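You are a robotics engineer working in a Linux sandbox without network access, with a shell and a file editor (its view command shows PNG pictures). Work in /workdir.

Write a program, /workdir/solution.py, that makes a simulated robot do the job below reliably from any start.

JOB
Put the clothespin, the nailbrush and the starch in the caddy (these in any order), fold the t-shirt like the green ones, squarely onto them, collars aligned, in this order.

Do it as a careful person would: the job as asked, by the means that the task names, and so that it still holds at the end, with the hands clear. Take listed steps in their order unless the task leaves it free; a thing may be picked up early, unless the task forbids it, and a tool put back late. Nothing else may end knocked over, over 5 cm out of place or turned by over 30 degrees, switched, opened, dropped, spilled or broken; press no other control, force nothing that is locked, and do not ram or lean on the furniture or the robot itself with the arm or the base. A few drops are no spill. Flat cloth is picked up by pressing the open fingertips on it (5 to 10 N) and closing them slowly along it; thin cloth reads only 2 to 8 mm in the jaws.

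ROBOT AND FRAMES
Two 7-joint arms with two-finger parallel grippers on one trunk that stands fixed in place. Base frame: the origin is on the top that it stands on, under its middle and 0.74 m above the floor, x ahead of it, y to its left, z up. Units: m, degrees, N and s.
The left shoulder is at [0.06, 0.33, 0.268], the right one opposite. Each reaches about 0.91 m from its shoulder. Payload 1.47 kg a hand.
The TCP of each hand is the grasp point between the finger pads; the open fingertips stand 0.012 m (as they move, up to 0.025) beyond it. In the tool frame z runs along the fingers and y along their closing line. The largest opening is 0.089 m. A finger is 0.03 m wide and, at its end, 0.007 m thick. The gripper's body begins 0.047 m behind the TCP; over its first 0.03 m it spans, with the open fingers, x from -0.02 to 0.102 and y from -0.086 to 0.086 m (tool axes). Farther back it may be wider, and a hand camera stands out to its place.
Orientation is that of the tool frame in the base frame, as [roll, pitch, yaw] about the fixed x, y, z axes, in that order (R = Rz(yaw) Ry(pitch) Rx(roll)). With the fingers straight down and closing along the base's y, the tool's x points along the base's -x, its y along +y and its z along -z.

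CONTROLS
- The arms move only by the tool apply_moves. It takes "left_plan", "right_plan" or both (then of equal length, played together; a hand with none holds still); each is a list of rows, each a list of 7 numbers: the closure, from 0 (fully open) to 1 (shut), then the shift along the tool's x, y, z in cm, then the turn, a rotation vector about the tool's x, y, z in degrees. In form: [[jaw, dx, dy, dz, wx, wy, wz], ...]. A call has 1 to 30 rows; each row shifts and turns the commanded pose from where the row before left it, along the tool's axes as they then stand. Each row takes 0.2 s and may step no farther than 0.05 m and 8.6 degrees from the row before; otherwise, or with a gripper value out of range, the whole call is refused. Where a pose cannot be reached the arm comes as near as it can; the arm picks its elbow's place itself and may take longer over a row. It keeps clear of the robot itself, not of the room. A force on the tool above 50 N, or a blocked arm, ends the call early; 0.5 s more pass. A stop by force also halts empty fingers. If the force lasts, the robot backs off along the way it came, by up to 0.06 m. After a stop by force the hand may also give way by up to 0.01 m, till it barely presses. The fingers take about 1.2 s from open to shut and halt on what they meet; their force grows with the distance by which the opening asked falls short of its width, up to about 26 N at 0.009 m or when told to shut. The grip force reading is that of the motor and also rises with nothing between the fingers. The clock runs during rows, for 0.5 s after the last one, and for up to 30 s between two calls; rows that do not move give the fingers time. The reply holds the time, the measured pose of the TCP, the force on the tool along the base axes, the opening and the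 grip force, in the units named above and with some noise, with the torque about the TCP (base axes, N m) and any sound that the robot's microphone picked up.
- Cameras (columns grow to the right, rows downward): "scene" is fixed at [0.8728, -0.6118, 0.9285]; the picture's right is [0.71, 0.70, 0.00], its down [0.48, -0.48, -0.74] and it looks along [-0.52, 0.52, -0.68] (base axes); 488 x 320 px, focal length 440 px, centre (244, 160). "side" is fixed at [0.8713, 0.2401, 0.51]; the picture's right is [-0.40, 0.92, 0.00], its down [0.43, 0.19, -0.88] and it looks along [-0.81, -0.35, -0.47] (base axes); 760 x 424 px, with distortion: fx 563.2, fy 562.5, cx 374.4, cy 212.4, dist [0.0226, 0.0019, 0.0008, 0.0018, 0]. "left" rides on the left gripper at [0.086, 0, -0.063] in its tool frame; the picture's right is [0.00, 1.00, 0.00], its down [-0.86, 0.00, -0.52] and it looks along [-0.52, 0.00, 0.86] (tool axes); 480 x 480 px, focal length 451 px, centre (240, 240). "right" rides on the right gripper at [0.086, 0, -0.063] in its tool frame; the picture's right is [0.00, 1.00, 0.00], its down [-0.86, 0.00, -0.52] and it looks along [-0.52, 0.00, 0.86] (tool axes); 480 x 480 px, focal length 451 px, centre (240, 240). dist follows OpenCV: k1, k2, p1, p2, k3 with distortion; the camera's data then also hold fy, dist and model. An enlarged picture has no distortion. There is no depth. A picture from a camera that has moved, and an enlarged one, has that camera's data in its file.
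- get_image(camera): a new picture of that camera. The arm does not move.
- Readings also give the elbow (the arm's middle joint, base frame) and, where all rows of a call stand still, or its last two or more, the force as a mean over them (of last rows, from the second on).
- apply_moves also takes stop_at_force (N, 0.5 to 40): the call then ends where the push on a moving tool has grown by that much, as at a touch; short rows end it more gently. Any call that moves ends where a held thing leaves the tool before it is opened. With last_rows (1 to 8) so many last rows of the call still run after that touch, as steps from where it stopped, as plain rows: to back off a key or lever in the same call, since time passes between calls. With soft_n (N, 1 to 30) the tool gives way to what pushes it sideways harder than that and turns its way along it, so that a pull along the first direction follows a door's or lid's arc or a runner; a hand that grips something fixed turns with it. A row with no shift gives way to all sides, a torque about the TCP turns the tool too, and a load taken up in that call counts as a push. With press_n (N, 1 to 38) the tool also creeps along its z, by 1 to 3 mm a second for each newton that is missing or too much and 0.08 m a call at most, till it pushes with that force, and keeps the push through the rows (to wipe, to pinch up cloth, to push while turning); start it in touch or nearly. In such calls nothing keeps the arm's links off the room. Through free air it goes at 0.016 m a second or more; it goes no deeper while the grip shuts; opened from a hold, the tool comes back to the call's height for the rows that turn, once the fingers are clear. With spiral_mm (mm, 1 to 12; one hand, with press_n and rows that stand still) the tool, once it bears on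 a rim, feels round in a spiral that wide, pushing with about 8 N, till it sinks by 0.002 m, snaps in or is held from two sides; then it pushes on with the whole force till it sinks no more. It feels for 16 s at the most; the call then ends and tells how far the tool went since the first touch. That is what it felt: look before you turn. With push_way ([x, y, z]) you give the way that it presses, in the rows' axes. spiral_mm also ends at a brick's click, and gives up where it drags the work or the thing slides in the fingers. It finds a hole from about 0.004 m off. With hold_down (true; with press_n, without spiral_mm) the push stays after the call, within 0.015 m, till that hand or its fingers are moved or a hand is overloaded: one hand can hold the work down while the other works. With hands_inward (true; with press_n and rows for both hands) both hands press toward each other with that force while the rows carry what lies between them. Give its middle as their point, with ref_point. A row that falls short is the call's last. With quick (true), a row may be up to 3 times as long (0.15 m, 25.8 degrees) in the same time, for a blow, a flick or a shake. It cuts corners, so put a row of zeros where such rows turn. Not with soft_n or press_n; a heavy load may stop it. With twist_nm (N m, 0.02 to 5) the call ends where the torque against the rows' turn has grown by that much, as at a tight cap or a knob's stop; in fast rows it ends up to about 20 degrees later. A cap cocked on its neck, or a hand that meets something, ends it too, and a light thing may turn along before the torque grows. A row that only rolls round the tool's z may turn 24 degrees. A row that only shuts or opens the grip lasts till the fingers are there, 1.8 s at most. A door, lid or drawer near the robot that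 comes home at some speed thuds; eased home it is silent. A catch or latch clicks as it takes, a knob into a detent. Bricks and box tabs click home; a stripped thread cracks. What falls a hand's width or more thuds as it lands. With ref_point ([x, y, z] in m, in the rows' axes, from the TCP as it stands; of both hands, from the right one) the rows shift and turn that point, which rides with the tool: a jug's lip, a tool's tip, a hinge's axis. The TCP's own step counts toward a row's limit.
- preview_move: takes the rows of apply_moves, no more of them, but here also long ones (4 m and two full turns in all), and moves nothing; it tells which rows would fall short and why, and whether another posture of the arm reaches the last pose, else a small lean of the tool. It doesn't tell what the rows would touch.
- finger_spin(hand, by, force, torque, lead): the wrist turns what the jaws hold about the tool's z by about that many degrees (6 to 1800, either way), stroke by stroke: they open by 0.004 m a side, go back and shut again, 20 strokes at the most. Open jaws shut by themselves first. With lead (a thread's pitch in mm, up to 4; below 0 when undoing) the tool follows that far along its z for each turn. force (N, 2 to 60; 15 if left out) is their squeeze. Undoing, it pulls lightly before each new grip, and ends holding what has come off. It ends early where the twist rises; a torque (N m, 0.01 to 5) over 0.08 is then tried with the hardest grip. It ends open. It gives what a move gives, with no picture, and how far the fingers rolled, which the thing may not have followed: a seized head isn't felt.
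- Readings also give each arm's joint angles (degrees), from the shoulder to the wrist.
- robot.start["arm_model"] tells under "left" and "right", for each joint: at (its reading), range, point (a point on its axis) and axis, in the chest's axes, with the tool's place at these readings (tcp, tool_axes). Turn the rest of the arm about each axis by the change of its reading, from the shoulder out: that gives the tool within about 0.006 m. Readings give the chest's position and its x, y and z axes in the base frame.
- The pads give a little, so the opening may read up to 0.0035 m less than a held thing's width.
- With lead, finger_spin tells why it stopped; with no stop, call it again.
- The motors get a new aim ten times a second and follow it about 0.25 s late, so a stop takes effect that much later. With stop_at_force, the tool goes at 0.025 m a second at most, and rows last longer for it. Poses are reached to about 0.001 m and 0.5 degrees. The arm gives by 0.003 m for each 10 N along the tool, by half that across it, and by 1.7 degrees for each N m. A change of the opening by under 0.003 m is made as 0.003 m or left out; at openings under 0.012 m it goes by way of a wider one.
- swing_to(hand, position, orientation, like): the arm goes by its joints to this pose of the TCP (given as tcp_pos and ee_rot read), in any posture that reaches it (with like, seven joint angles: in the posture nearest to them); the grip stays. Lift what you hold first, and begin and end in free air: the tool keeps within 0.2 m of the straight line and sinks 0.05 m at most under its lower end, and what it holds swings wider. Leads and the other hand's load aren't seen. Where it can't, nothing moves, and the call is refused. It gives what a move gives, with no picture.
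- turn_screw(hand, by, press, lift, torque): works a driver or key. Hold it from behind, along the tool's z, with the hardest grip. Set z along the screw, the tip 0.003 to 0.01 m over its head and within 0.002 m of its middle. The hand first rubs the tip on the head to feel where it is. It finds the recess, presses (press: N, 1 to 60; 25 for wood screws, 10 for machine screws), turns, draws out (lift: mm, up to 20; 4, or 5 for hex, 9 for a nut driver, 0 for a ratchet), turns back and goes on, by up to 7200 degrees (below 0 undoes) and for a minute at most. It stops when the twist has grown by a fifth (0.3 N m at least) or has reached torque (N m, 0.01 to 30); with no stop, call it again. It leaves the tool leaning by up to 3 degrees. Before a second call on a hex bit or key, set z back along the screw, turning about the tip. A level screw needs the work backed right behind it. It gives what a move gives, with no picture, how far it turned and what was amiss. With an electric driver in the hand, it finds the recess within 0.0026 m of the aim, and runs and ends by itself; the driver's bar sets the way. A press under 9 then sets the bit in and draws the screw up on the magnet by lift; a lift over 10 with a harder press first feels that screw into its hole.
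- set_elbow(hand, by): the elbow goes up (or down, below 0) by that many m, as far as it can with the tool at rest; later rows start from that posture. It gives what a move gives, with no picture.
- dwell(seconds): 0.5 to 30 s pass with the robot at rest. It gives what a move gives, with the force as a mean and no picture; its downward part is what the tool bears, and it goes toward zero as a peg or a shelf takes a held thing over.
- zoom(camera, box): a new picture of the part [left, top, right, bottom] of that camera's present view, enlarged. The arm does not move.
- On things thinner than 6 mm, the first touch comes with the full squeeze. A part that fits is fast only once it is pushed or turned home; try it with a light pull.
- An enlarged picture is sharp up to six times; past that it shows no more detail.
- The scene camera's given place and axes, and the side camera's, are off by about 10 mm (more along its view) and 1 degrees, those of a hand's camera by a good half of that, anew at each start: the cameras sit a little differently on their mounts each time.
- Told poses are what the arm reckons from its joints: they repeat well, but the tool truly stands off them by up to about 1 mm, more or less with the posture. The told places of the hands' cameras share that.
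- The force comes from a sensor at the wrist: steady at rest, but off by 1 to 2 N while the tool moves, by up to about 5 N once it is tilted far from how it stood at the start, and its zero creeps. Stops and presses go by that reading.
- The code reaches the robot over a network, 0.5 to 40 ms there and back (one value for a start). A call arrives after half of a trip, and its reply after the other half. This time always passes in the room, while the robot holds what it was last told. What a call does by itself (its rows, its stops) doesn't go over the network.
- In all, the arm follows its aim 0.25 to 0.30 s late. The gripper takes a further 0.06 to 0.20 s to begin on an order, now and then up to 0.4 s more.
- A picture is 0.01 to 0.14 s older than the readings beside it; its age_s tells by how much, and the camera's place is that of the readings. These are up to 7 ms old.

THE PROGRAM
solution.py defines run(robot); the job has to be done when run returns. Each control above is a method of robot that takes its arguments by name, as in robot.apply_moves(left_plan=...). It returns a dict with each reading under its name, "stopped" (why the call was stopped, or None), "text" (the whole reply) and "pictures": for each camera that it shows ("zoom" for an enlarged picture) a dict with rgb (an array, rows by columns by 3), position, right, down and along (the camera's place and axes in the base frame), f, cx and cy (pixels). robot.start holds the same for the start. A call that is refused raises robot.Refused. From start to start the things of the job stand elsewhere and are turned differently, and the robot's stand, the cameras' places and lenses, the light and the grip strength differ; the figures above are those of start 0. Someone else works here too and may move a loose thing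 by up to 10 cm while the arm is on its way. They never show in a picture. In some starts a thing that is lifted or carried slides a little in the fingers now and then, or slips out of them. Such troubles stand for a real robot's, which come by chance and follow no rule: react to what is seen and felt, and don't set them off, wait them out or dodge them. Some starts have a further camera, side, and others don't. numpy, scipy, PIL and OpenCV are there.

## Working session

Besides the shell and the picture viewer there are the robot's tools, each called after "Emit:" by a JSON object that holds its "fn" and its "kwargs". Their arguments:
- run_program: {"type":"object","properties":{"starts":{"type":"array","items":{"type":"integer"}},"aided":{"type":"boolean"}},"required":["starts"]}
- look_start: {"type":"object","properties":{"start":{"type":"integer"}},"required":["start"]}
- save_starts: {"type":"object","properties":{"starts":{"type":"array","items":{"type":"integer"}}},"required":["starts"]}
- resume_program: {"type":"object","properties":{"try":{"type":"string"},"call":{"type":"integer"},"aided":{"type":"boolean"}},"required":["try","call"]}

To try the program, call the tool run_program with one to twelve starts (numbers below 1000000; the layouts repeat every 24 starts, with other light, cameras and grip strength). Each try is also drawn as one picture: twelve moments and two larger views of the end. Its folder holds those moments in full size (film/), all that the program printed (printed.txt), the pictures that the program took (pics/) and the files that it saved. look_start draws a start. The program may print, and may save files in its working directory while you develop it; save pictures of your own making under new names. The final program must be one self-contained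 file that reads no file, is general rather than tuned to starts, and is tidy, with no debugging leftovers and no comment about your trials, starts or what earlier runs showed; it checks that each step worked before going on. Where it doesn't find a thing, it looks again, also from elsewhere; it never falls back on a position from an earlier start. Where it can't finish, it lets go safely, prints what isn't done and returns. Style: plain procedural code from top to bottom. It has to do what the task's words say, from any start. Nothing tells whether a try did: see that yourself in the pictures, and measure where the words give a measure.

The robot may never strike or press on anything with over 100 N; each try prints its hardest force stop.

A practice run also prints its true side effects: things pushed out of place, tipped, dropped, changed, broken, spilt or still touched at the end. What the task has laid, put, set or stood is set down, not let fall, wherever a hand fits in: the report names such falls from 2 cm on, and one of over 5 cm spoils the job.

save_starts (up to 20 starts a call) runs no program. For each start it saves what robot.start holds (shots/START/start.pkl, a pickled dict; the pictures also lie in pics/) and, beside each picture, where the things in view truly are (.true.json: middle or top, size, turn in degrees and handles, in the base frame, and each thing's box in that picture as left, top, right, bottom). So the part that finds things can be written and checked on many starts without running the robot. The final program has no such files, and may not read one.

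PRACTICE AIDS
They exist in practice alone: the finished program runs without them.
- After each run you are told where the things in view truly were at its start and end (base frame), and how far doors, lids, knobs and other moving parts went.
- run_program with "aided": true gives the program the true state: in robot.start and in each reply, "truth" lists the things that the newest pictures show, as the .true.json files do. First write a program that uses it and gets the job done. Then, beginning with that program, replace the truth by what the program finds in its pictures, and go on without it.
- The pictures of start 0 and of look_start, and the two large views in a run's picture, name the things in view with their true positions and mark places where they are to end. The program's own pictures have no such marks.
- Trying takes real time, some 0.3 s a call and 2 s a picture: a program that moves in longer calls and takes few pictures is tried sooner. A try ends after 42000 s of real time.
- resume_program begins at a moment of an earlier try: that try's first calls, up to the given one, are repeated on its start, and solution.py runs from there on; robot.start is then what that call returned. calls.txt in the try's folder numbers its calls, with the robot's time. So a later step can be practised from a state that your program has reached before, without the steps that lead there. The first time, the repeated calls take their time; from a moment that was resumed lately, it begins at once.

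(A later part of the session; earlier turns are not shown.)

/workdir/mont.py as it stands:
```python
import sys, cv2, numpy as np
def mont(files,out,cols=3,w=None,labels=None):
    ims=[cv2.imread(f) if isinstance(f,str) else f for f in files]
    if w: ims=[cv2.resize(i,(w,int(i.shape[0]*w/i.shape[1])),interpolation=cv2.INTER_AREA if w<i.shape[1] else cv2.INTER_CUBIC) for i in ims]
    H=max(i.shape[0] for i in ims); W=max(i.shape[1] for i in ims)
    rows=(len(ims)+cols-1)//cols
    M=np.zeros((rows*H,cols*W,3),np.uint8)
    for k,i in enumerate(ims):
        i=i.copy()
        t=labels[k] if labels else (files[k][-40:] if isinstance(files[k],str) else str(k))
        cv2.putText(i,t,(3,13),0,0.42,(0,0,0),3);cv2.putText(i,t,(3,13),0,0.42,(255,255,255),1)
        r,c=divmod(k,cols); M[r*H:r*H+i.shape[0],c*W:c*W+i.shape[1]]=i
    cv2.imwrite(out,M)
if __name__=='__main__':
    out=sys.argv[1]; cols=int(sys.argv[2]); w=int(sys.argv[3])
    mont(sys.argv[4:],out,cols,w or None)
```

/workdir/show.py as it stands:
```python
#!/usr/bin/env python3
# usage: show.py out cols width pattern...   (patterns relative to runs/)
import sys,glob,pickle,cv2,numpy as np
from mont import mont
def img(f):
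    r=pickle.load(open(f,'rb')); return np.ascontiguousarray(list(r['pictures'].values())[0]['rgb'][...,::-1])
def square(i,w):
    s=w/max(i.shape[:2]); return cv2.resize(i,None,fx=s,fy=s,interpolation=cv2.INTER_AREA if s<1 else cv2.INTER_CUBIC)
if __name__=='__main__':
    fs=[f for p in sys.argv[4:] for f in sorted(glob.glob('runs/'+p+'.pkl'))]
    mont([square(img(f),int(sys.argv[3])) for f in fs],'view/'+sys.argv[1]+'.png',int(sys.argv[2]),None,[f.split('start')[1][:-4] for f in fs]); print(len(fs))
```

```bash
cd /workdir; cat tres.py; ./tres.py 4 '013_*/*_lay_left'
```

```text
#!/usr/bin/env python3
# tres.py run 'glob' : the shirt on the pile in the true pile frame (collar down), with true box
import sys
from off import *
from mont import mont
ns=prog('a_head.py','b_move.py','c_see.py','e_shapes.py'); globals().update(ns)
ims=[];N=[]; S=1100
for f in [f for p in sys.argv[2:] for f in sorted(glob.glob('runs/'+p+'.pkl'))]:
    d=f.rsplit('/',1)[0]
    for g in sorted(glob.glob(d+'/0[1-4]_*left.pkl')): viewof(ns,g)
    v=viewof(ns,f); G=None
    for g in sorted(glob.glob(d+'/*.pkl')):
        if g>f and G and not g.endswith(('resscene.pkl','resside.pkl')): break
        t=[t for t in pickle.load(open(g,'rb')).get('truth') or [] if 'green' in t['name']]
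        if t: G=max(t,key=lambda t:t['centre'][2])
    fr=np.array([*G['centre'][:2],G['yaw']+90]); t=v['truth']['yellow t-shirt']
    X,Y=np.arange(-.15,.15,1/S),np.arange(-.14,.14,1/S)
    P=placed(fr,np.dstack(np.meshgrid(X,Y,indexing='ij')).reshape(-1,2)); c,ax=camera(v); r=(np.c_[P,np.full(len(P),.058)]-c)@ax; px=np.float32(r[:,:2]/r[:,2:]*v['f']+239.5).reshape(len(X),len(Y),2)
    im=cv2.remap(v['rgb'],px,None,cv2.INTER_CUBIC)[...,::-1].copy(); q=lambda p:(int((p[1]+.14)*S),int((p[0]+.15)*S))
    cv2.rectangle(im,q((-.1145,-.0945)),q((.1145,.0945)),(255,255,255),1); cv2.line(im,q((.05,0)),q((.14,0)),(255,255,255),1)
    C=in_frame(fr,np.array(t['corners'])[:,:2]); O=in_frame(fr,np.array(t['own_corners'])[:,:2]); K=in_frame(fr,np.array([t['neck'][:2]]))[0]
    for p in C: cv2.circle(im,q(p),3,(255,0,0),-1)
    for p in O: cv2.circle(im,q(p),3,(255,0,255),-1)
    cv2.circle(im,q(K),3,(0,0,0),-1)
    o=in_frame(fr,shirt_outline(v,.058))
    print(f.split('start')[1][:-9].ljust(14),'seen',(np.r_[o.min(0),o.max(0)]*1000).round().astype(int),'corners',(C*1000).round().astype(int).tolist(),'neck',(K*1000).round(),'top',t['top_z'],'mid',(in_frame(fr,np.array([t['centre'][:2]]))[0]*1000).round())
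    ims.append(im); N.append(f.split('start')[1][:-9])
mont(ims,'view/a.png',int(sys.argv[1]),None,N)
133/39_lay     seen [-113  -88  123  108] corners [[108, -73], [88, 107], [-109, 76], [-107, -82]] neck [112.   4.] top 0.08 mid [-11.   3.]
158/40_lay     seen [-108  -97  127   99] corners [[108, -100], [103, 94], [-97, 88], [-100, -86]] neck [121.  -4.] top 0.075 mid [-2.  0.]
185/44_lay     seen [-107 -100  125   96] corners [[113, 82], [-98, 75], [-96, -82], [112, -97]] neck [119.  -4.] top 0.079 mid [ 1. -1.]
210/40_lay     seen [-114 -102  129   89] corners [[123, 83], [-103, 69], [-101, -86], [110, -90]] neck [124.  -4.] top 0.078 mid [-3. -4.]
28/44_lay      seen [-112  -96  129  103] corners [[115, -81], [107, 100], [-103, 80], [-103, -87]] neck [121.   3.] top 0.076 mid [-4.  1.]
286/39_lay     seen [-108 -106  123   91] corners [[100, -105], [106, 76], [-96, 84], [-101, -82]] neck [117. -12.] top 0.082 mid [-6. -3.]
56/41_lay      seen [-113  -99  129   96] corners [[113, -91], [112, 82], [-103, 70], [-102, -79]] neck [121.  -7.] top 0.079 mid [-4.  0.]
82/41_lay      seen [-113 -106  129  104] corners [[108, -94], [108, 103], [-93, 88], [-110, -83]] neck [122. -17.] top 0.08 mid [-2.  1.]
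```

View /workdir/view/a.png

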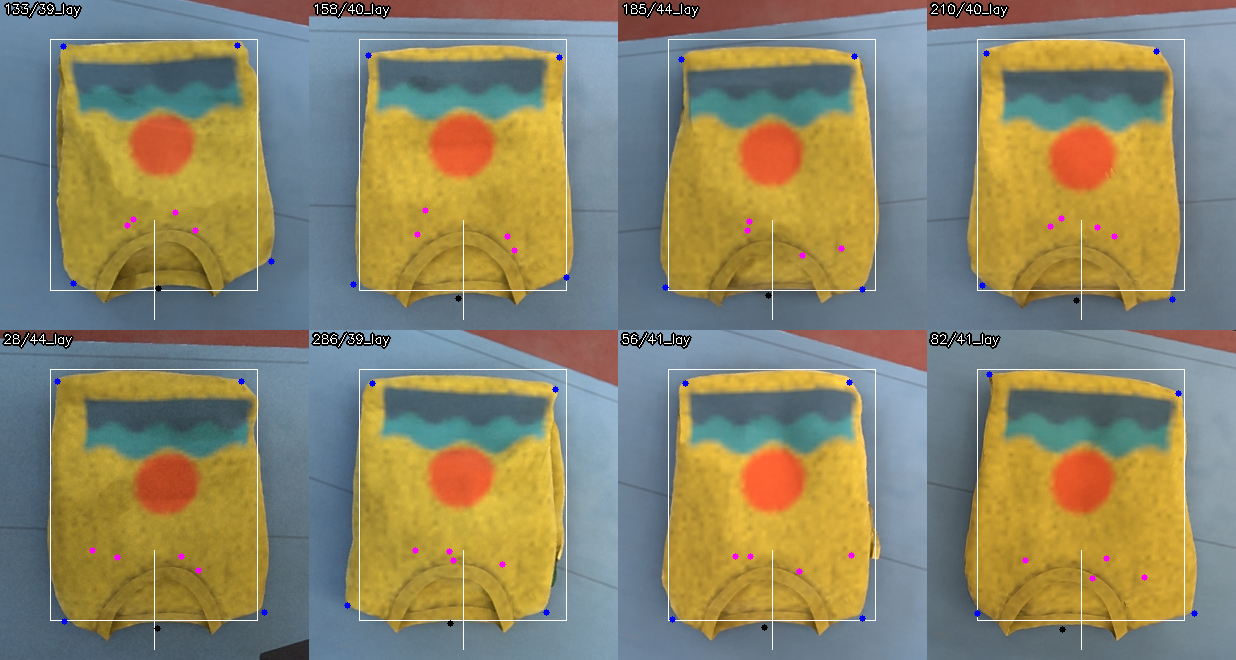

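```bash
cd /workdir; diff src_013/g_pile.py src/g_pile.py | grep -A3 -B3 -n "gather\|hang" | head -50; diff src_013/f_cloth.py src/f_cloth.py | grep -n "0.245\|0.237\|hem\"\]" ; ls runs/014_start592/*.pkl | sed 's/.*\///' | tr '\n' ' '; ./show.py a 3 480 '014_start592/39*' '014_start599/*o2_left*' '013_start28/*o2_left*'
```

```text
27-67a72,83
28-> def push(poses, way):
29->     """Bring the fingers down beside the pile and go through the poses. True if nothing stopped them."""
30:>     if not travel(LEFT, changed(poses[0], 0.13)):
31->         return False
32:>     move({LEFT: changed(poses[0], 0.05)})
33->     move({LEFT: poses[0]}, stop_at_force=6)
34->     raised = pose_now(LEFT)[2] - poses[0][2]
35:>     pushed = raised < 0.012 and move(*({LEFT: changed(pose, raised * (raised > 0.002))} for pose in poses[1:]))
36:>     move({LEFT: changed(pose_now(LEFT), 0.004, shift=-0.025 * way)})
37->     return pushed
38-> 
39-> 
--
49----
50->         kind, poses, shift = next_push(target, heading, obstacles, 18 if covered else 0, failed)
51-77,83c94,95
52:<         if travel(LEFT, changed(poses[0], 0.13)):
53:<             move({LEFT: changed(poses[0], 0.05)})
54-<             move({LEFT: poses[0]}, stop_at_force=6)
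55-<             raised = pose_now(LEFT)[2] - poses[0][2]
56-<             if raised < 0.012:
57:<                 move(*({LEFT: changed(pose, raised * (raised > 0.002))} for pose in poses[1:]))
58:<             move({LEFT: changed(pose_now(LEFT), 0.004, shift=-0.025 * unit(shift))})
59----
60->         if not push(poses, unit(shift)):
61->             failed.append(kind)
--
64----
65->     pinch({hand: pinch_pose(hand, placed(frame, (0.012, across)), 0.014, frame[2] + 270, 0.044, tilt)
66-102,103c114,115
67:<     hang = length - V["gather"]
68:<     end = np.append(placed(state["pile"]["frame"], (0.102 + length / 2 - hang, 0)), state["pile"]["frame"][2] % 360 - 181.8)
69----
70:>     hang = length - 0.034
71:>     end = np.append(placed(state["pile"]["frame"], (0.099 + length / 2 - hang, 0)), state["pile"]["frame"][2] % 360 - 181.8)
72-120c132
73-<     """What is amiss with the shirt on the pile, or None, and its outline."""
74----
74:>         hem = None if face_up or holds[-2:] == ["hem", "hem"] else hem_to_lay_by(view, outline, frame)
95:<         arcs = {near: (hem - (0, INSET), (0.06, 2 * V["hem"] - hem[1] + INSET)),
99:<             landings[hand] = placed(frame, (2 * (local[:, 0].max() - 0.245) - point[0], point[1]))
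101:>             landings[hand] = placed(frame, (2 * (local[:, 0].max() - 0.237) - point[0], point[1]))
01_survey_left.pkl 02_survey_right.pkl 03_survey_left.pkl 04_survey_right.pkl 05_survey_left.pkl 06_survey_right.pkl 07_survey_left.pkl 08_survey_right.pkl 09_survey_left.pkl 10_survey_right.pkl 11_survey_left.pkl 12_items_right.pkl 13_items_right.pkl 14_items_right.pkl 15_items_right.pkl 16_items_right.pkl 17_items_right.pkl 18_items_right.pkl 19_items_right.pkl 20_items_right.pkl 21_items_right.pkl 22_items_right.pkl 23_items_right.pkl 24_items_right.pkl 25_items_right.pkl 26_items_right.pkl 27_items_right.pkl 28_items_right.pkl 29_items_right.pkl 30_items_right.pkl 31_items_right.pkl 32_items_right.pkl 33_items_right.pkl 34_room_right.pkl 35_o0_left.pkl 36_ends0_left.pkl 37_o1_left.pkl 38_o2_left.pkl 39_side1_left.pkl 40_side2_left.pkl 41_cross_left.pkl 42_cross_left.pkl 43_cross_left.pkl 44_cross_scene.pkl 45_cross_side.pkl 46_dock_left.pkl 47_dock_left.pkl 48_lay_overscene.pkl 49_lay_overside.pkl 50_lay_left.pkl 51_lay_resscene.pkl 52_lay_resside.pkl 53_undo_left.pkl 54_undo_left.pkl 55_undo_left.pkl 56_undo_left.pkl 57_o0_left.pkl 58_o1_left.pkl 59_ends1_left.pkl 60_o2_left.pkl 61_ends2_left.pkl 62_o3_left.pkl 63_o4_left.pkl 64_ends4_left.pkl 65_o5_left.pkl 66_o6_left.pkl 67_side1_left.pkl 68_side2_left.pkl 69_cross_left.pkl 70_cross_scene.pkl 71_cross_side.pkl 72_dock_left.pkl 73_dock_left.pkl 74_lay_overscene.pkl 75_lay_overside.pkl 76_lay_left.pkl 77_lay_resscene.pkl 78_lay_resside.pkl 79_home_left.pkl 80_home_left.pkl 81_back_left.pkl 82_back_resside.pkl 83_back_right.pkl 3
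```

View /workdir/view/a.png

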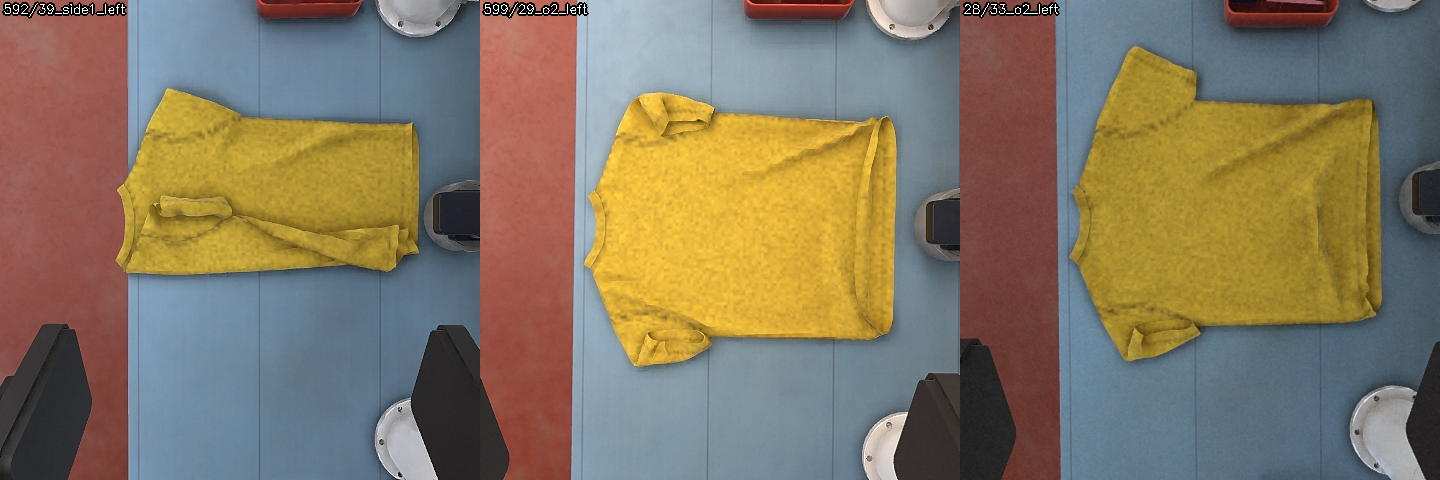

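```bash
cd /workdir; ./show.py a 4 400 '014_start592/3[78]*' '014_start592/4[01]*' '014_start668/*o[0-9]_left*' '014_start668/*side*left*'; grep -E '^(side|flat|room|strip)' runs/014_start592/log.txt | head -12 | cut -c1-200;  grep -E '^(side|flat|room|strip)' runs/014_start668/log.txt | cut -c1-200
```

```text
10
room [ 0.08  -0.     0.001] [ 0.038 -0.178]
flat [ 0.145  0.076 25.247] work [ 0.08  -0.     0.001] gap 0.0473 body 0.28 collar 0.0 shoulders 0.0 [0.30165603 0.12785056]
flat [  0.151  -0.017 -10.47 ] work [ 0.08  -0.     0.001] gap 0.0321 body 0.71 collar 0.0 shoulders 0.0 None
flat [0.081 0.003 0.14 ] work [ 0.08  -0.     0.001] gap 0.0103 body 0.98 collar 1.0 shoulders 1.0 [0.50449911 0.00375163]
side 1 hem [0.05  0.134] sleeve [0.359 0.208] crease 0.089
strip [ 0.065 -0.018  4.71 ] s -0.011 0.442 [(-122, 92), (-127, 91), (-133, 81), (-138, 77), (-143, 77), (-153, 76), (-175, 76), (-192, 75), (-197, 74), (-163, 71)]
side 1 hem [0.05  0.092] sleeve [0.29  0.085] crease 0.086
side -1 hem [0.05  0.122] sleeve [0.348 0.198] crease 0.093
strip [ 0.065 -0.018  3.92 ] s -0.009 0.44 [(-74, 79), (-78, 78), (-80, 70), (-82, 70), (-84, 71), (-84, 71), (-83, 71), (-84, 71), (-86, 71), (-84, 68)]
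side -1 hem [0.05  0.076] sleeve [0.35  0.091] crease 0.092
flat [ 0.015  0.052 -0.397] work [ 0.08  -0.     0.001] gap 0.0361 body 0.22 collar 0.98 shoulders 0.0 [0.44259912 0.07349503]
flat [ 1.700e-01 -1.000e-03 -5.408e+00] work [ 0.08  -0.     0.001] gap 0.0503 body 0.23 collar 0.0 shoulders 0.0 None
room [0.144 0.001 0.004] [-0.06  -0.116]
flat [  0.065   0.137 -19.176] work [0.144 0.001 0.004] gap 0.0383 body 0.15 collar 0.28 shoulders 0.0 [0.42959243 0.00990806]
flat [ 0.171 -0.    -3.754] work [0.144 0.001 0.004] gap 0.0304 body 0.78 collar 0.0 shoulders 0.0 None
flat [ 0.206 -0.023 -9.586] work [0.144 0.001 0.004] gap 0.0305 body 0.66 collar 0.0 shoulders 0.0 None
flat [0.148 0.009 1.408] work [0.144 0.001 0.004] gap 0.0091 body 1.0 collar 1.0 shoulders 1.0 [0.57170451 0.02388384]
side 1 hem [0.05  0.146] sleeve [0.347 0.198] crease 0.087
strip [ 0.146 -0.     3.492] s -0.019 0.426 [(-148, 72), (-146, 78), (-148, 83), (-150, 88), (-152, 91), (-196, 92), (-202, 96), (-215, 99), (-215, 101), (-158, 100)]
side 1 hem [0.05  0.074] sleeve [0.356 0.103] crease 0.086
side -1 hem [0.05  0.147] sleeve [0.336 0.216] crease 0.096
strip [ 0.146 -0.     2.95 ] s -0.018 0.424 [(-76, 62), (-80, 69), (-83, 76), (-83, 82), (-83, 88), (-81, 90), (-82, 95), (-83, 98), (-83, 102), (-79, 101)]
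side -1 hem [0.05  0.078] sleeve [0.334 0.086] crease 0.092
```

View /workdir/view/a.png

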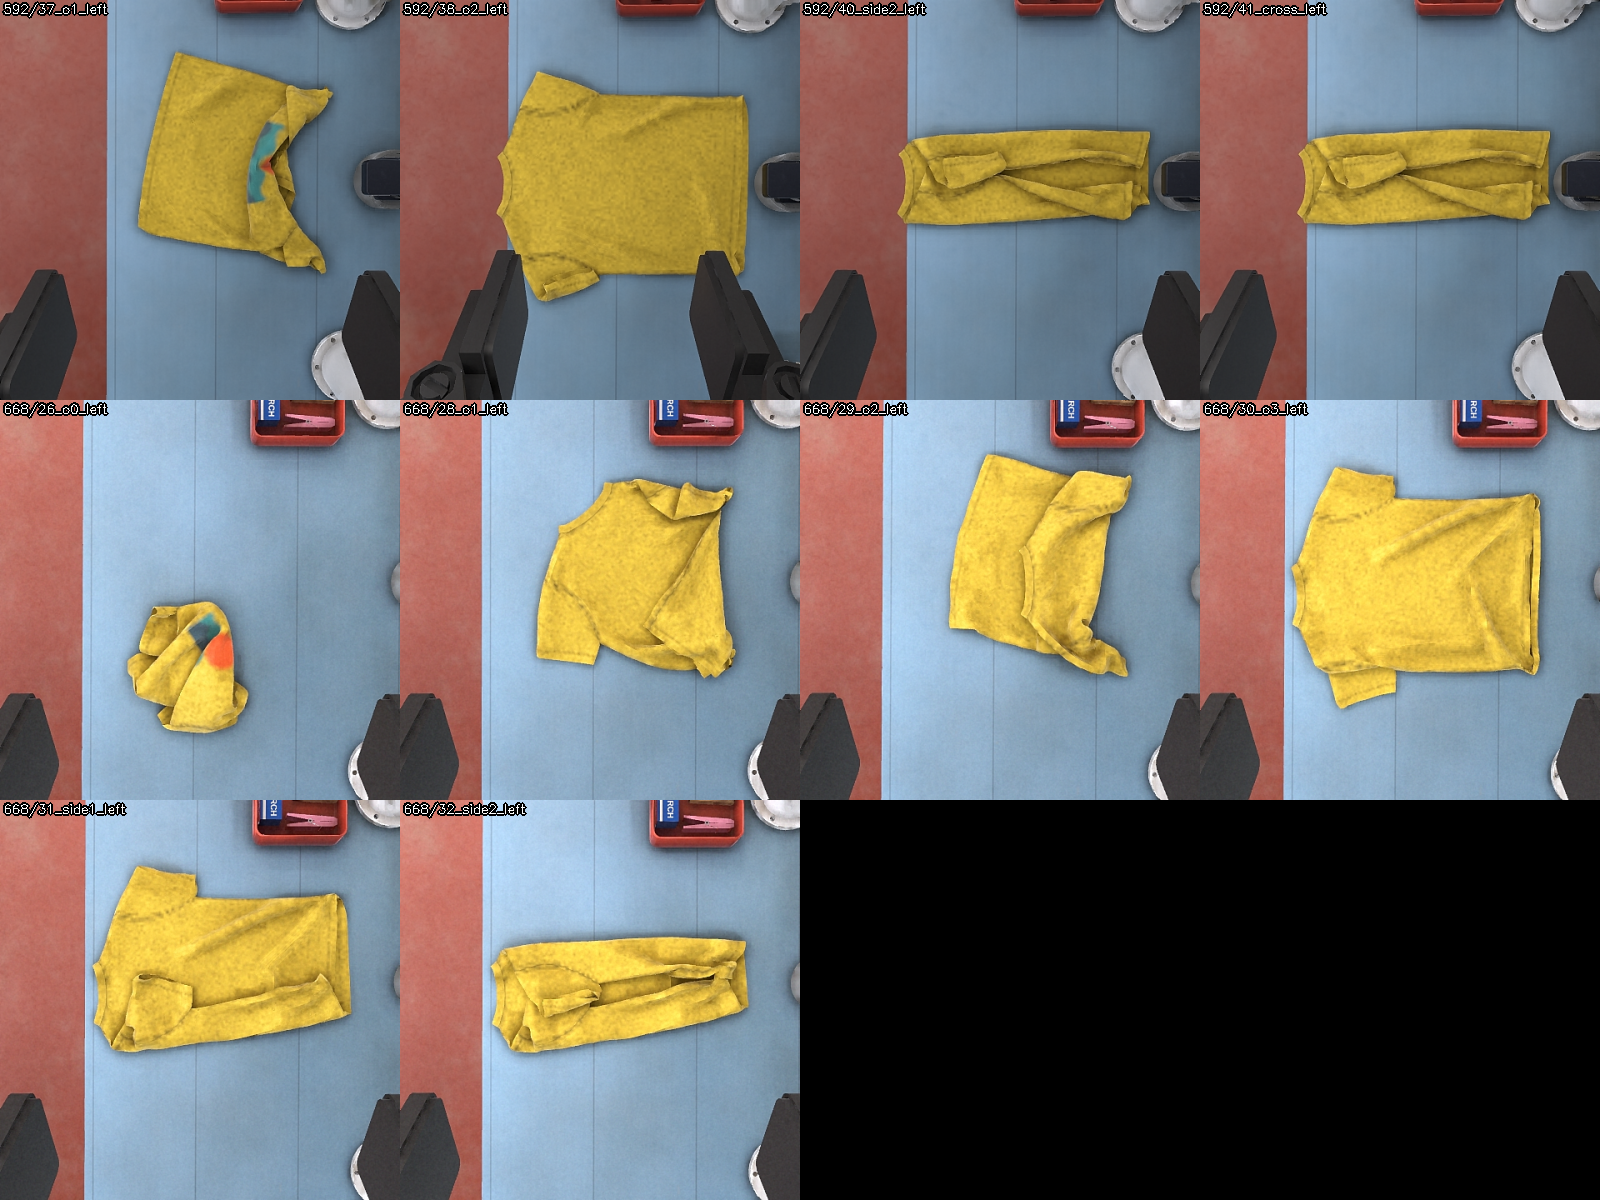

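```bash
cd /workdir; grep -H -E 'NOTDONE|NotDone:|refused' runs/01[1234]_*/log.txt | cut -c6-190; echo; grep -H -E '^  \[' runs/01[1234]_*/log.txt | grep -E -i 'left the|slip|lost|force on|blocked|stopped|short' | sed -E 's/rows.* e-?[0-9.]+ //' | cut -c6-170 | grep -v '\[items\]' | head -40
```

```text
012_start289/log.txt:refused right [ 1.0000e-01  1.7000e-01  1.6000e-01  1.8999e+02 -0.0000e+00 -0.0000e+00
012_start312/log.txt:refused right [ 9.0000e-02  1.8000e-01  1.6000e-01  1.9151e+02 -0.0000e+00 -0.0000e+00
012_start312/log.txt:NOTDONE a move ended early (stopped in row 4 (left hand): the arm was blocked (arm near the other arm); the commanded pose is now the measured one)
012_start312/log.txt:refused left [ 3.700e-01  2.800e-01  1.700e-01  1.915e+02 -3.100e-01  4.000e-02
012_start312/log.txt:refused right [ 9.0000e-02  1.8000e-01  1.6000e-01  1.9151e+02 -0.0000e+00 -0.0000e+00
012_start50/log.txt:NOTDONE the folded t-shirt is not of the pile's size
012_start75/log.txt:refused left [ 1.1000e-01 -1.4000e-01  1.6000e-01  1.7424e+02 -0.0000e+00  0.0000e+00
012_start75/log.txt:refused right [ 3.6000e-01 -2.7000e-01  1.6000e-01  1.7424e+02 -0.0000e+00  0.0000e+00
013_start235/log.txt:NOTDONE a move ended early (stopped in row 12 (right hand): the arm was blocked; the commanded pose is now the measured one)
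013_start235/log.txt:NOTDONE a move ended early (stopped in row 1 (right hand): the arm was blocked; the commanded pose is now the measured one)
013_start235/log.txt:NOTDONE a move ended early (stopped in row 3 (right hand): the arm was blocked (upper arm on something outside); the commanded pose is now the measured one)
013_start235/log.txt:NOTDONE a move ended early (stopped in row 2 (right hand): the arm was blocked (upper arm on something outside); the commanded pose is now the measured one)
013_start311/log.txt:NOTDONE the pile does not slide to its place
014_start581/log.txt:NOTDONE the folded t-shirt is not of the pile's size
014_start592/log.txt:NOTDONE a move ended early (out of reach)
014_start592/log.txt:NOTDONE a move ended early (out of reach)
014_start599/log.txt:NOTDONE a pinch missed the cloth
014_start599/log.txt:NOTDONE a pinch missed the cloth
014_start599/log.txt:NOTDONE a pinch missed the cloth
014_start599/log.txt:<run_path>.NotDone: the pile is not to be seen
014_start603/log.txt:NOTDONE there is no room for the fingers
014_start603/log.txt:NOTDONE there is no room for the fingers
014_start621/log.txt:NOTDONE a pinch missed the cloth
014_start621/log.txt:NOTDONE a pinch missed the cloth
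014_start621/log.txt:NOTDONE a pinch missed the cloth
014_start621/log.txt:<run_path>.NotDone: the pile is not to be seen
014_start624/log.txt:NOTDONE a pinch missed the cloth
014_start624/log.txt:NOTDONE a pinch missed the cloth
014_start624/log.txt:NOTDONE a pinch missed the cloth
014_start624/log.txt:<run_path>.NotDone: the pile is not to be seen
014_start636/log.txt:NOTDONE a move ended early (stopped in row 1 (left hand): the held thing left the tool; the commanded pose is now the measured one)

011_start24/log.txt:  [home] stopped in row 1 (left hand): the held thing left the tool; the commanded pose is now the measured one
012_start151/log.txt:  [home] stopped in row 1 (left hand): the held thing left the tool; the commanded pose is now the measured one
012_start204/log.txt:  [home] stopped in row 1 (left hand): the held thing left the tool; the commanded pose is now the measured one
012_start231/log.txt:  [cross] stopped in row 3 (left hand): the arm was blocked (upper arm on something outside); the commanded pose is now the measured one
012_start256/log.txt:  [home] stopped in row 1 (left hand): the held thing left the tool; the commanded pose is now the measured one
012_start285/log.txt:  [cross] stopped in row 3 (left hand): the arm was blocked (upper arm on something outside); the commanded pose is now the measured one
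012_start289/log.txt:  [side1]  right hand out of reach, approached as far as the arm can: row 6 (row 6: the arm would meet the other arm; short by 0.013 m and 1.0 d
012_start312/log.txt:  [side1]  right hand out of reach, approached as far as the arm can: row 6 (row 6: the arm would meet the other arm; short by 0.063 m and 4.0 d
012_start312/log.txt:  [side1]  right hand out of reach, approached as far as the arm can: row 1 (row 1: the arm would meet the other arm; short by 0.012 m and 1.0 d
012_start312/log.txt:  [side1] stopped in row 4 (left hand): the arm was blocked (arm near the other arm); the commanded pose is now the measured one
012_start312/log.txt:  [side1]  right hand out of reach, approached as far as the arm can: row 6 (row 6: the arm would meet the other arm; short by 0.064 m and 4.0 d
012_start312/log.txt:  [side1]  right hand out of reach, approached as far as the arm can: row 1 (row 1: the arm would meet the other arm; short by 0.012 m and 1.0 d
012_start312/log.txt:  [home] stopped in row 1 (left hand): the held thing left the tool; the commanded pose is now the measured one
012_start312/log.txt:  [home] stopped in row 1 (left hand): the held thing left the tool; the commanded pose is now the measured one
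012_start75/log.txt:  [side2]  left hand out of reach, approached as far as the arm can: row 7 (row 7: the arm would meet the other arm; short by 0.042 m and 8.0 deg
013_start133/log.txt:  [home] stopped in row 1 (left hand): the held thing left the tool; the commanded pose is now the measured one
013_start185/log.txt:  [home] stopped in row 1 (left hand): the held thing left the tool; the commanded pose is now the measured one
013_start235/log.txt:  [ends0] stopped in row 12 (right hand): the arm was blocked; the commanded pose is now the measured one
013_start235/log.txt:  [ends0] stopped in row 4 (right hand): the arm was blocked (upper arm on something outside); the commanded pose is now the measured one
013_start235/log.txt:  [o1] stopped in row 1 (right hand): the arm was blocked (upper arm on something outside); the commanded pose is now the measured one
013_start235/log.txt:  [ends1] stopped in row 4 (right hand): the arm was blocked (upper arm on something outside); the commanded pose is now the measured one
013_start235/log.txt:  [o2] stopped in row 1 (right hand): the arm was blocked (upper arm on something outside); the commanded pose is now the measured one
013_start235/log.txt:  [ends2] stopped in row 4 (right hand): the arm was blocked (upper arm on something outside); the commanded pose is now the measured one
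013_start235/log.txt:  [o3] stopped in row 2 (right hand): the arm was blocked (upper arm on something outside); the commanded pose is now the measured one
013_start235/log.txt:  [ends3] stopped in row 3 (right hand): the arm was blocked (upper arm on something outside); the commanded pose is now the measured one
013_start235/log.txt:  [ends3] stopped in row 1 (right hand): the arm was blocked; the commanded pose is now the measured one
013_start235/log.txt:  [ends3] stopped in row 2 (right hand): the arm was blocked (upper arm on something outside); the commanded pose is now the measured one
013_start235/log.txt:  [ends4] stopped in row 2 (right hand): the arm was blocked (upper arm on something outside); the commanded pose is now the measured one
013_start235/log.txt:  [ends4] stopped in row 3 (right hand): the arm was blocked (upper arm on something outside); the commanded pose is now the measured one
013_start235/log.txt:  [ends4] stopped in row 2 (right hand): the arm was blocked (upper arm on something outside); the commanded pose is now the measured one
013_start235/log.txt:  [ends5] stopped in row 1 (right hand): the arm was blocked (upper arm on something outside); the commanded pose is now the measured one
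013_start235/log.txt:  [ends5] stopped in row 2 (right hand): the arm was blocked (upper arm on something outside); the commanded pose is now the measured one
013_start235/log.txt:  [ends5] stopped in row 4 (right hand): the arm was blocked (upper arm on something outside); the commanded pose is now the measured one
013_start311/log.txt:  [dock]  left hand out of reach, approached as far as the arm can: row 2 (row 2: the arm would meet the robot's body; short by 0.014 m and 3.0 
013_start311/log.txt:  [dock]  left hand out of reach, approached as far as the arm can: row 2 (row 2: the arm would meet the robot's body; short by 0.012 m and 2.0 
013_start311/log.txt:  [dock]  left hand out of reach, approached as far as the arm can: row 2 (row 2: the arm would meet the robot's body; short by 0.014 m and 3.0 
013_start311/log.txt:  [dock]  left hand out of reach, approached as far as the arm can: row 2 (row 2: the arm would meet the robot's body; short by 0.013 m and 3.0 
013_start311/log.txt:  [dock]  left hand out of reach, approached as far as the arm can: row 2 (row 2: the arm would meet the robot's body; short by 0.008 m and 2.0 
013_start311/log.txt:  [dock]  left hand out of reach, approached as far as the arm can: row 1 (row 1: the arm would meet the robot's body; short by 0.023 m and 0.0 
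013_start311/log.txt:  [dock]  left hand out of reach, approached as far as the arm can: row 2 (row 2: the arm would meet the robot's body; short by 0.014 m and 3.0 
```

```bash
cd /workdir; cat tseq.py; for d in runs/014_*; do echo $d $(ls $d/*.pkl | sed 's/.*\///; s/_left.pkl//' | grep -E '_o[0-9]|undo|_lay$|ends' | grep -v pkl | tr '\n' ' '); done
```

```text
#!/usr/bin/env python3
# tseq.py cols px run... : overviews in order with truth letters and the hold taken after each
from tends import *
ims=[];N=[]; W=int(sys.argv[2])
for spec in sys.argv[3:]:
    d,_,first=spec.partition(':'); d='runs/'+d; L=open(d+'/log.txt').read(); work=np.array(re.search(r'room \[(.*?)\]',L).group(1).split(),float)
    for g in sorted(glob.glob(d+'/0[1-4]_*left.pkl')): viewof(ns,g)
    parts=re.split(r'\nflat ',L)[1:]
    for f,part in zip(sorted(glob.glob(d+'/*_o[0-9]*_left.pkl')),parts):
        if int(f.split('/')[-1].split('_')[0])<int(first or 0): continue
        im,P=plan(viewof(ns,f),placed(work,(0.2,0)),.27,.27,W/.54); kind=re.search(r'\[(hem|cuffs|ends|side)',part)
        for l in part.split('\n'):
            if re.match(r'  \[(hem|cuffs|ends)',l) and 'rows 3 ' in l:
                for h,x,y,z,o in re.findall(r' ([lr]) \[(.*?), (.*?), (.*?)\] .*? o(\S+)',l):
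                    if float(z)<.02 and float(o)<.02 and not(h=='l' and kind.group(1)=='ends'): cv2.circle(im,P((float(x),float(y))),6,(0,0,255) if h=='r' else (255,0,0),2)
        ims.append(im[:W,:W]); N.append(f.split('start')[1][:-9]+' '+(kind.group(1) if kind else ''))
mont(ims,'view/a.png',int(sys.argv[1]),None,N)
runs/014_start581 28_o0 29_ends0 30_o1 31_o2 43_lay 46_undo 47_undo 48_undo 49_undo 50_undo 51_o0 52_ends0 53_o1 54_o2 58_undo 59_undo 60_o0 61_ends0 62_o1 63_ends1 64_o2 65_ends2 66_o3
runs/014_start592 35_o0 36_ends0 37_o1 38_o2 50_lay 53_undo 54_undo 55_undo 56_undo 57_o0 58_o1 59_ends1 60_o2 61_ends2 62_o3 63_o4 64_ends4 65_o5 66_o6 76_lay
runs/014_start599 26_o0 27_ends0 28_o1 29_o2 40_lay 43_undo 44_undo 45_undo 46_undo 47_undo 48_undo 49_undo 50_undo
runs/014_start603 25_o0 26_ends0 27_o1 28_o2 29_ends2 30_o3 31_ends3 32_o4 33_o5 34_o6 35_o7 36_ends7
runs/014_start609 26_o0 27_ends0 28_o1 29_o2 39_lay 42_undo 43_undo 44_undo 45_undo 46_o0 47_ends0 48_o1 49_ends1 50_o2 51_o3 52_o4 53_o5 54_ends5 55_o6 56_o7 57_ends7 58_o8
runs/014_start621 26_o0 27_ends0 28_o1 29_o2 39_lay 42_undo 43_undo 44_undo 45_undo 46_undo 47_undo 48_undo 49_undo
runs/014_start624 26_o0 27_ends0 28_o1 29_o2 40_lay 43_undo 44_undo 45_undo 46_undo 47_undo 48_undo 49_undo 50_undo
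runs/014_start636 26_o0 27_ends0 28_o1 29_ends1 30_o2 31_ends2 32_o3 33_o4 34_o5 35_ends5 36_o6 37_o7 38_o8 39_ends8 40_o9 41_ends9 42_o10 43_ends10 44_o11
runs/014_start638 31_o0 32_ends0 33_o1 34_o2 45_lay 48_undo 49_undo 50_undo 51_undo 52_undo 53_o0 54_ends0 55_o1 56_o2 57_o3 68_lay
runs/014_start655 28_o0 29_ends0 30_o1 31_o2 32_o3 42_lay
runs/014_start659 28_o0 29_ends0 30_o1 31_o2 32_o3 44_lay
runs/014_start668 26_o0 27_ends0 28_o1 29_o2 30_o3 42_lay
```

```bash
cd /workdir; grep -B6 -A3 'held thing left' runs/014_start636/log.txt | cut -c1-260; echo; grep -B8 -A6 'held thing left' runs/013_start133/log.txt | cut -c1-220; ./tseq.py 6 290 014_start636 014_start609:46 014_start592:57 014_start638:53
```

```text
  [ends1] rows 4 t 166.4 real 103 r [0.337, -0.225, 0.143] [270, -1, 24] F[-0.4, 0.2, -0.3] o0.0033 g25.4 e-0.04 
  swung left [ 54. -10.   0. 110.   0.  80. -39.] [47.2, 5.9, 6.7, 120.9, -1.0, 53.5, -38.2] 168.0  [-0.001  0.001 -0.001  0.095  0.014  0.3  ]
  [ends1] rows 1 t 170.1 real 184 l [0.345, -0.057, 0.119] [87, 0, 0] F[0.0, 0.4, 0.0] o0.034 g0.0 e0.12 
  [ends1] rows 3 t 171.2 real 42 l [0.343, -0.056, 0.009] [87, 0, 0] F[0.0, -0.1, 1.8] o0.034 g0.0 e0.15 
  [ends1] rows 3 t 177.2 real 291 l [0.344, -0.057, 0.005] [87, 0, 0] F[-1.1, 0.8, 5.9] o0.0037 g8.5 e0.15 
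  [ends1] rows 7 t 179.2 real 89 l [0.483, 0.152, 0.379] [90, 0, 0] F[0.4, -9.0, 0.1] o0.0033 g7.2 e0.10 r [0.485, -0.147, 0.379] [270, -1, 0] F[-0.1, 8.9, -0.2] o0.0033 g25.8 e0.10 
  [ends1] rows 1 t 180.1 real 30 l [0.487, 0.177, 0.379] [91, 0, 0] F[0.0, 0.3, -0.2] o0.0 g21.4 e0.10 r [0.488, -0.176, 0.38] [270, 0, -1] F[-0.2, -0.5, -0.6] o0.0033 g25.8 e0.10 stopped in row 1 (left hand): the held thing left the tool; the commanded pose i
NOTDONE a move ended early (stopped in row 1 (left hand): the held thing left the tool; the commanded pose is now the measured one)
  [ends1] rows 2 t 181.2 real 30 l [0.487, 0.177, 0.438] [91, 0, 0] F[0.1, 0.2, -0.2] o0.0259 g0.1 e0.12 
  swung left [-19. -10.   0. 110.   0.  80. -79.] [-2.1, -22.8, -15.3, 135.8, -6.5, 66.2, -73.6] 183.3  [ 0.     0.    -0.001  0.1    0.173  0.1  ]
  [ends1] rows 1 t 184.6 real 98 l [0.4, 0.45, 0.221] [120, 0, 0] F[0.1, 0.1, -0.3] o0.0888 g0.2 e-0.01 

result [[-0.003, -0.004], [0.009, 0.011]] fill 0.877 neck [0.23  0.001] out [np.float64(0.01), np.float64(0.002)]
fault None
push [-0.081  0.305] 272 0.4
  swung left [ 34. -10.   0. 110.   0.  80. -41.] [22.6, -1.0, 10.6, 127.8, -12.8, 67.2, -35.5] 331.4  [-0.    -0.    -0.001  0.055  0.077  0.02 ]
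  [home] rows 1 t 332.6 real 19 l [0.404, 0.164, 0.133] [105, -5, 17] F[0.2, -0.1, 0.3] o0.0697 g0.0 e0.10 
  [home] rows 2 t 333.6 real 3 l [0.405, 0.165, 0.053] [105, -5, 18] F[0.1, -0.2, 0.1] o0.0697 g0.0 e0.14 
  [home] rows 2 t 336.2 real 8 l [0.404, 0.164, 0.002] [105, -5, 17] F[0.1, 0.0, 0.2] o0.0697 g0.0 e0.18 
  [home] rows 23 t 341.3 real 165 l [0.319, 0.497, 0.007] [105, -4, 18] F[2.4, -4.8, 7.8] o0.0728 g3.4 e0.08 
  [home] rows 1 t 342.2 real 21 l [0.323, 0.474, 0.008] [105, -4, 17] F[-0.1, 0.0, 0.0] o0.0697 g0.1 e0.08 stopped in row 1 (left hand): the held thing left the tool; the commanded pose is now the measured one
  [home] rows 2 t 343.1 real 3 l [0.323, 0.474, 0.14] [105, -4, 17] F[0.0, -0.2, 0.4] o0.0697 g0.1 e-0.05 
  swung left [ -68.  -10.    0.  110.    0.   80. -138.] [-58.7, -0.3, -11.2, 90.0, 21.4, 113.3, -135.1] 345.2  [ 0.    -0.    -0.     0.121  0.23   0.085]
  [home] rows 1 t 346.5 real 10 l [0.279, 0.629, 0.38] [110, 11, -29] F[0.0, -0.3, -0.5] o0.0887 g0.0 e0.08 
pile now [0.29  0.588] 195.3 aim [0.288 0.603] [([0.291, 0.593, 0.031], 101.0), ([0.29, 0.578, 0.01], 102.0)]
  swung left [ -67.  -10.    0.  110.    0.   80. -139.] [-57.6, -2.4, -10.4, 92.3, 20.7, 113.1, -135.3] 347.6  [ 0.    -0.    -0.     0.015  0.031  0.221]
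result [[0.003, 0.003], [0.004, 0.002]] fill 0.884 neck [ 0.226 -0.011] out [np.float64(0.006), np.float64(0.004)]
```

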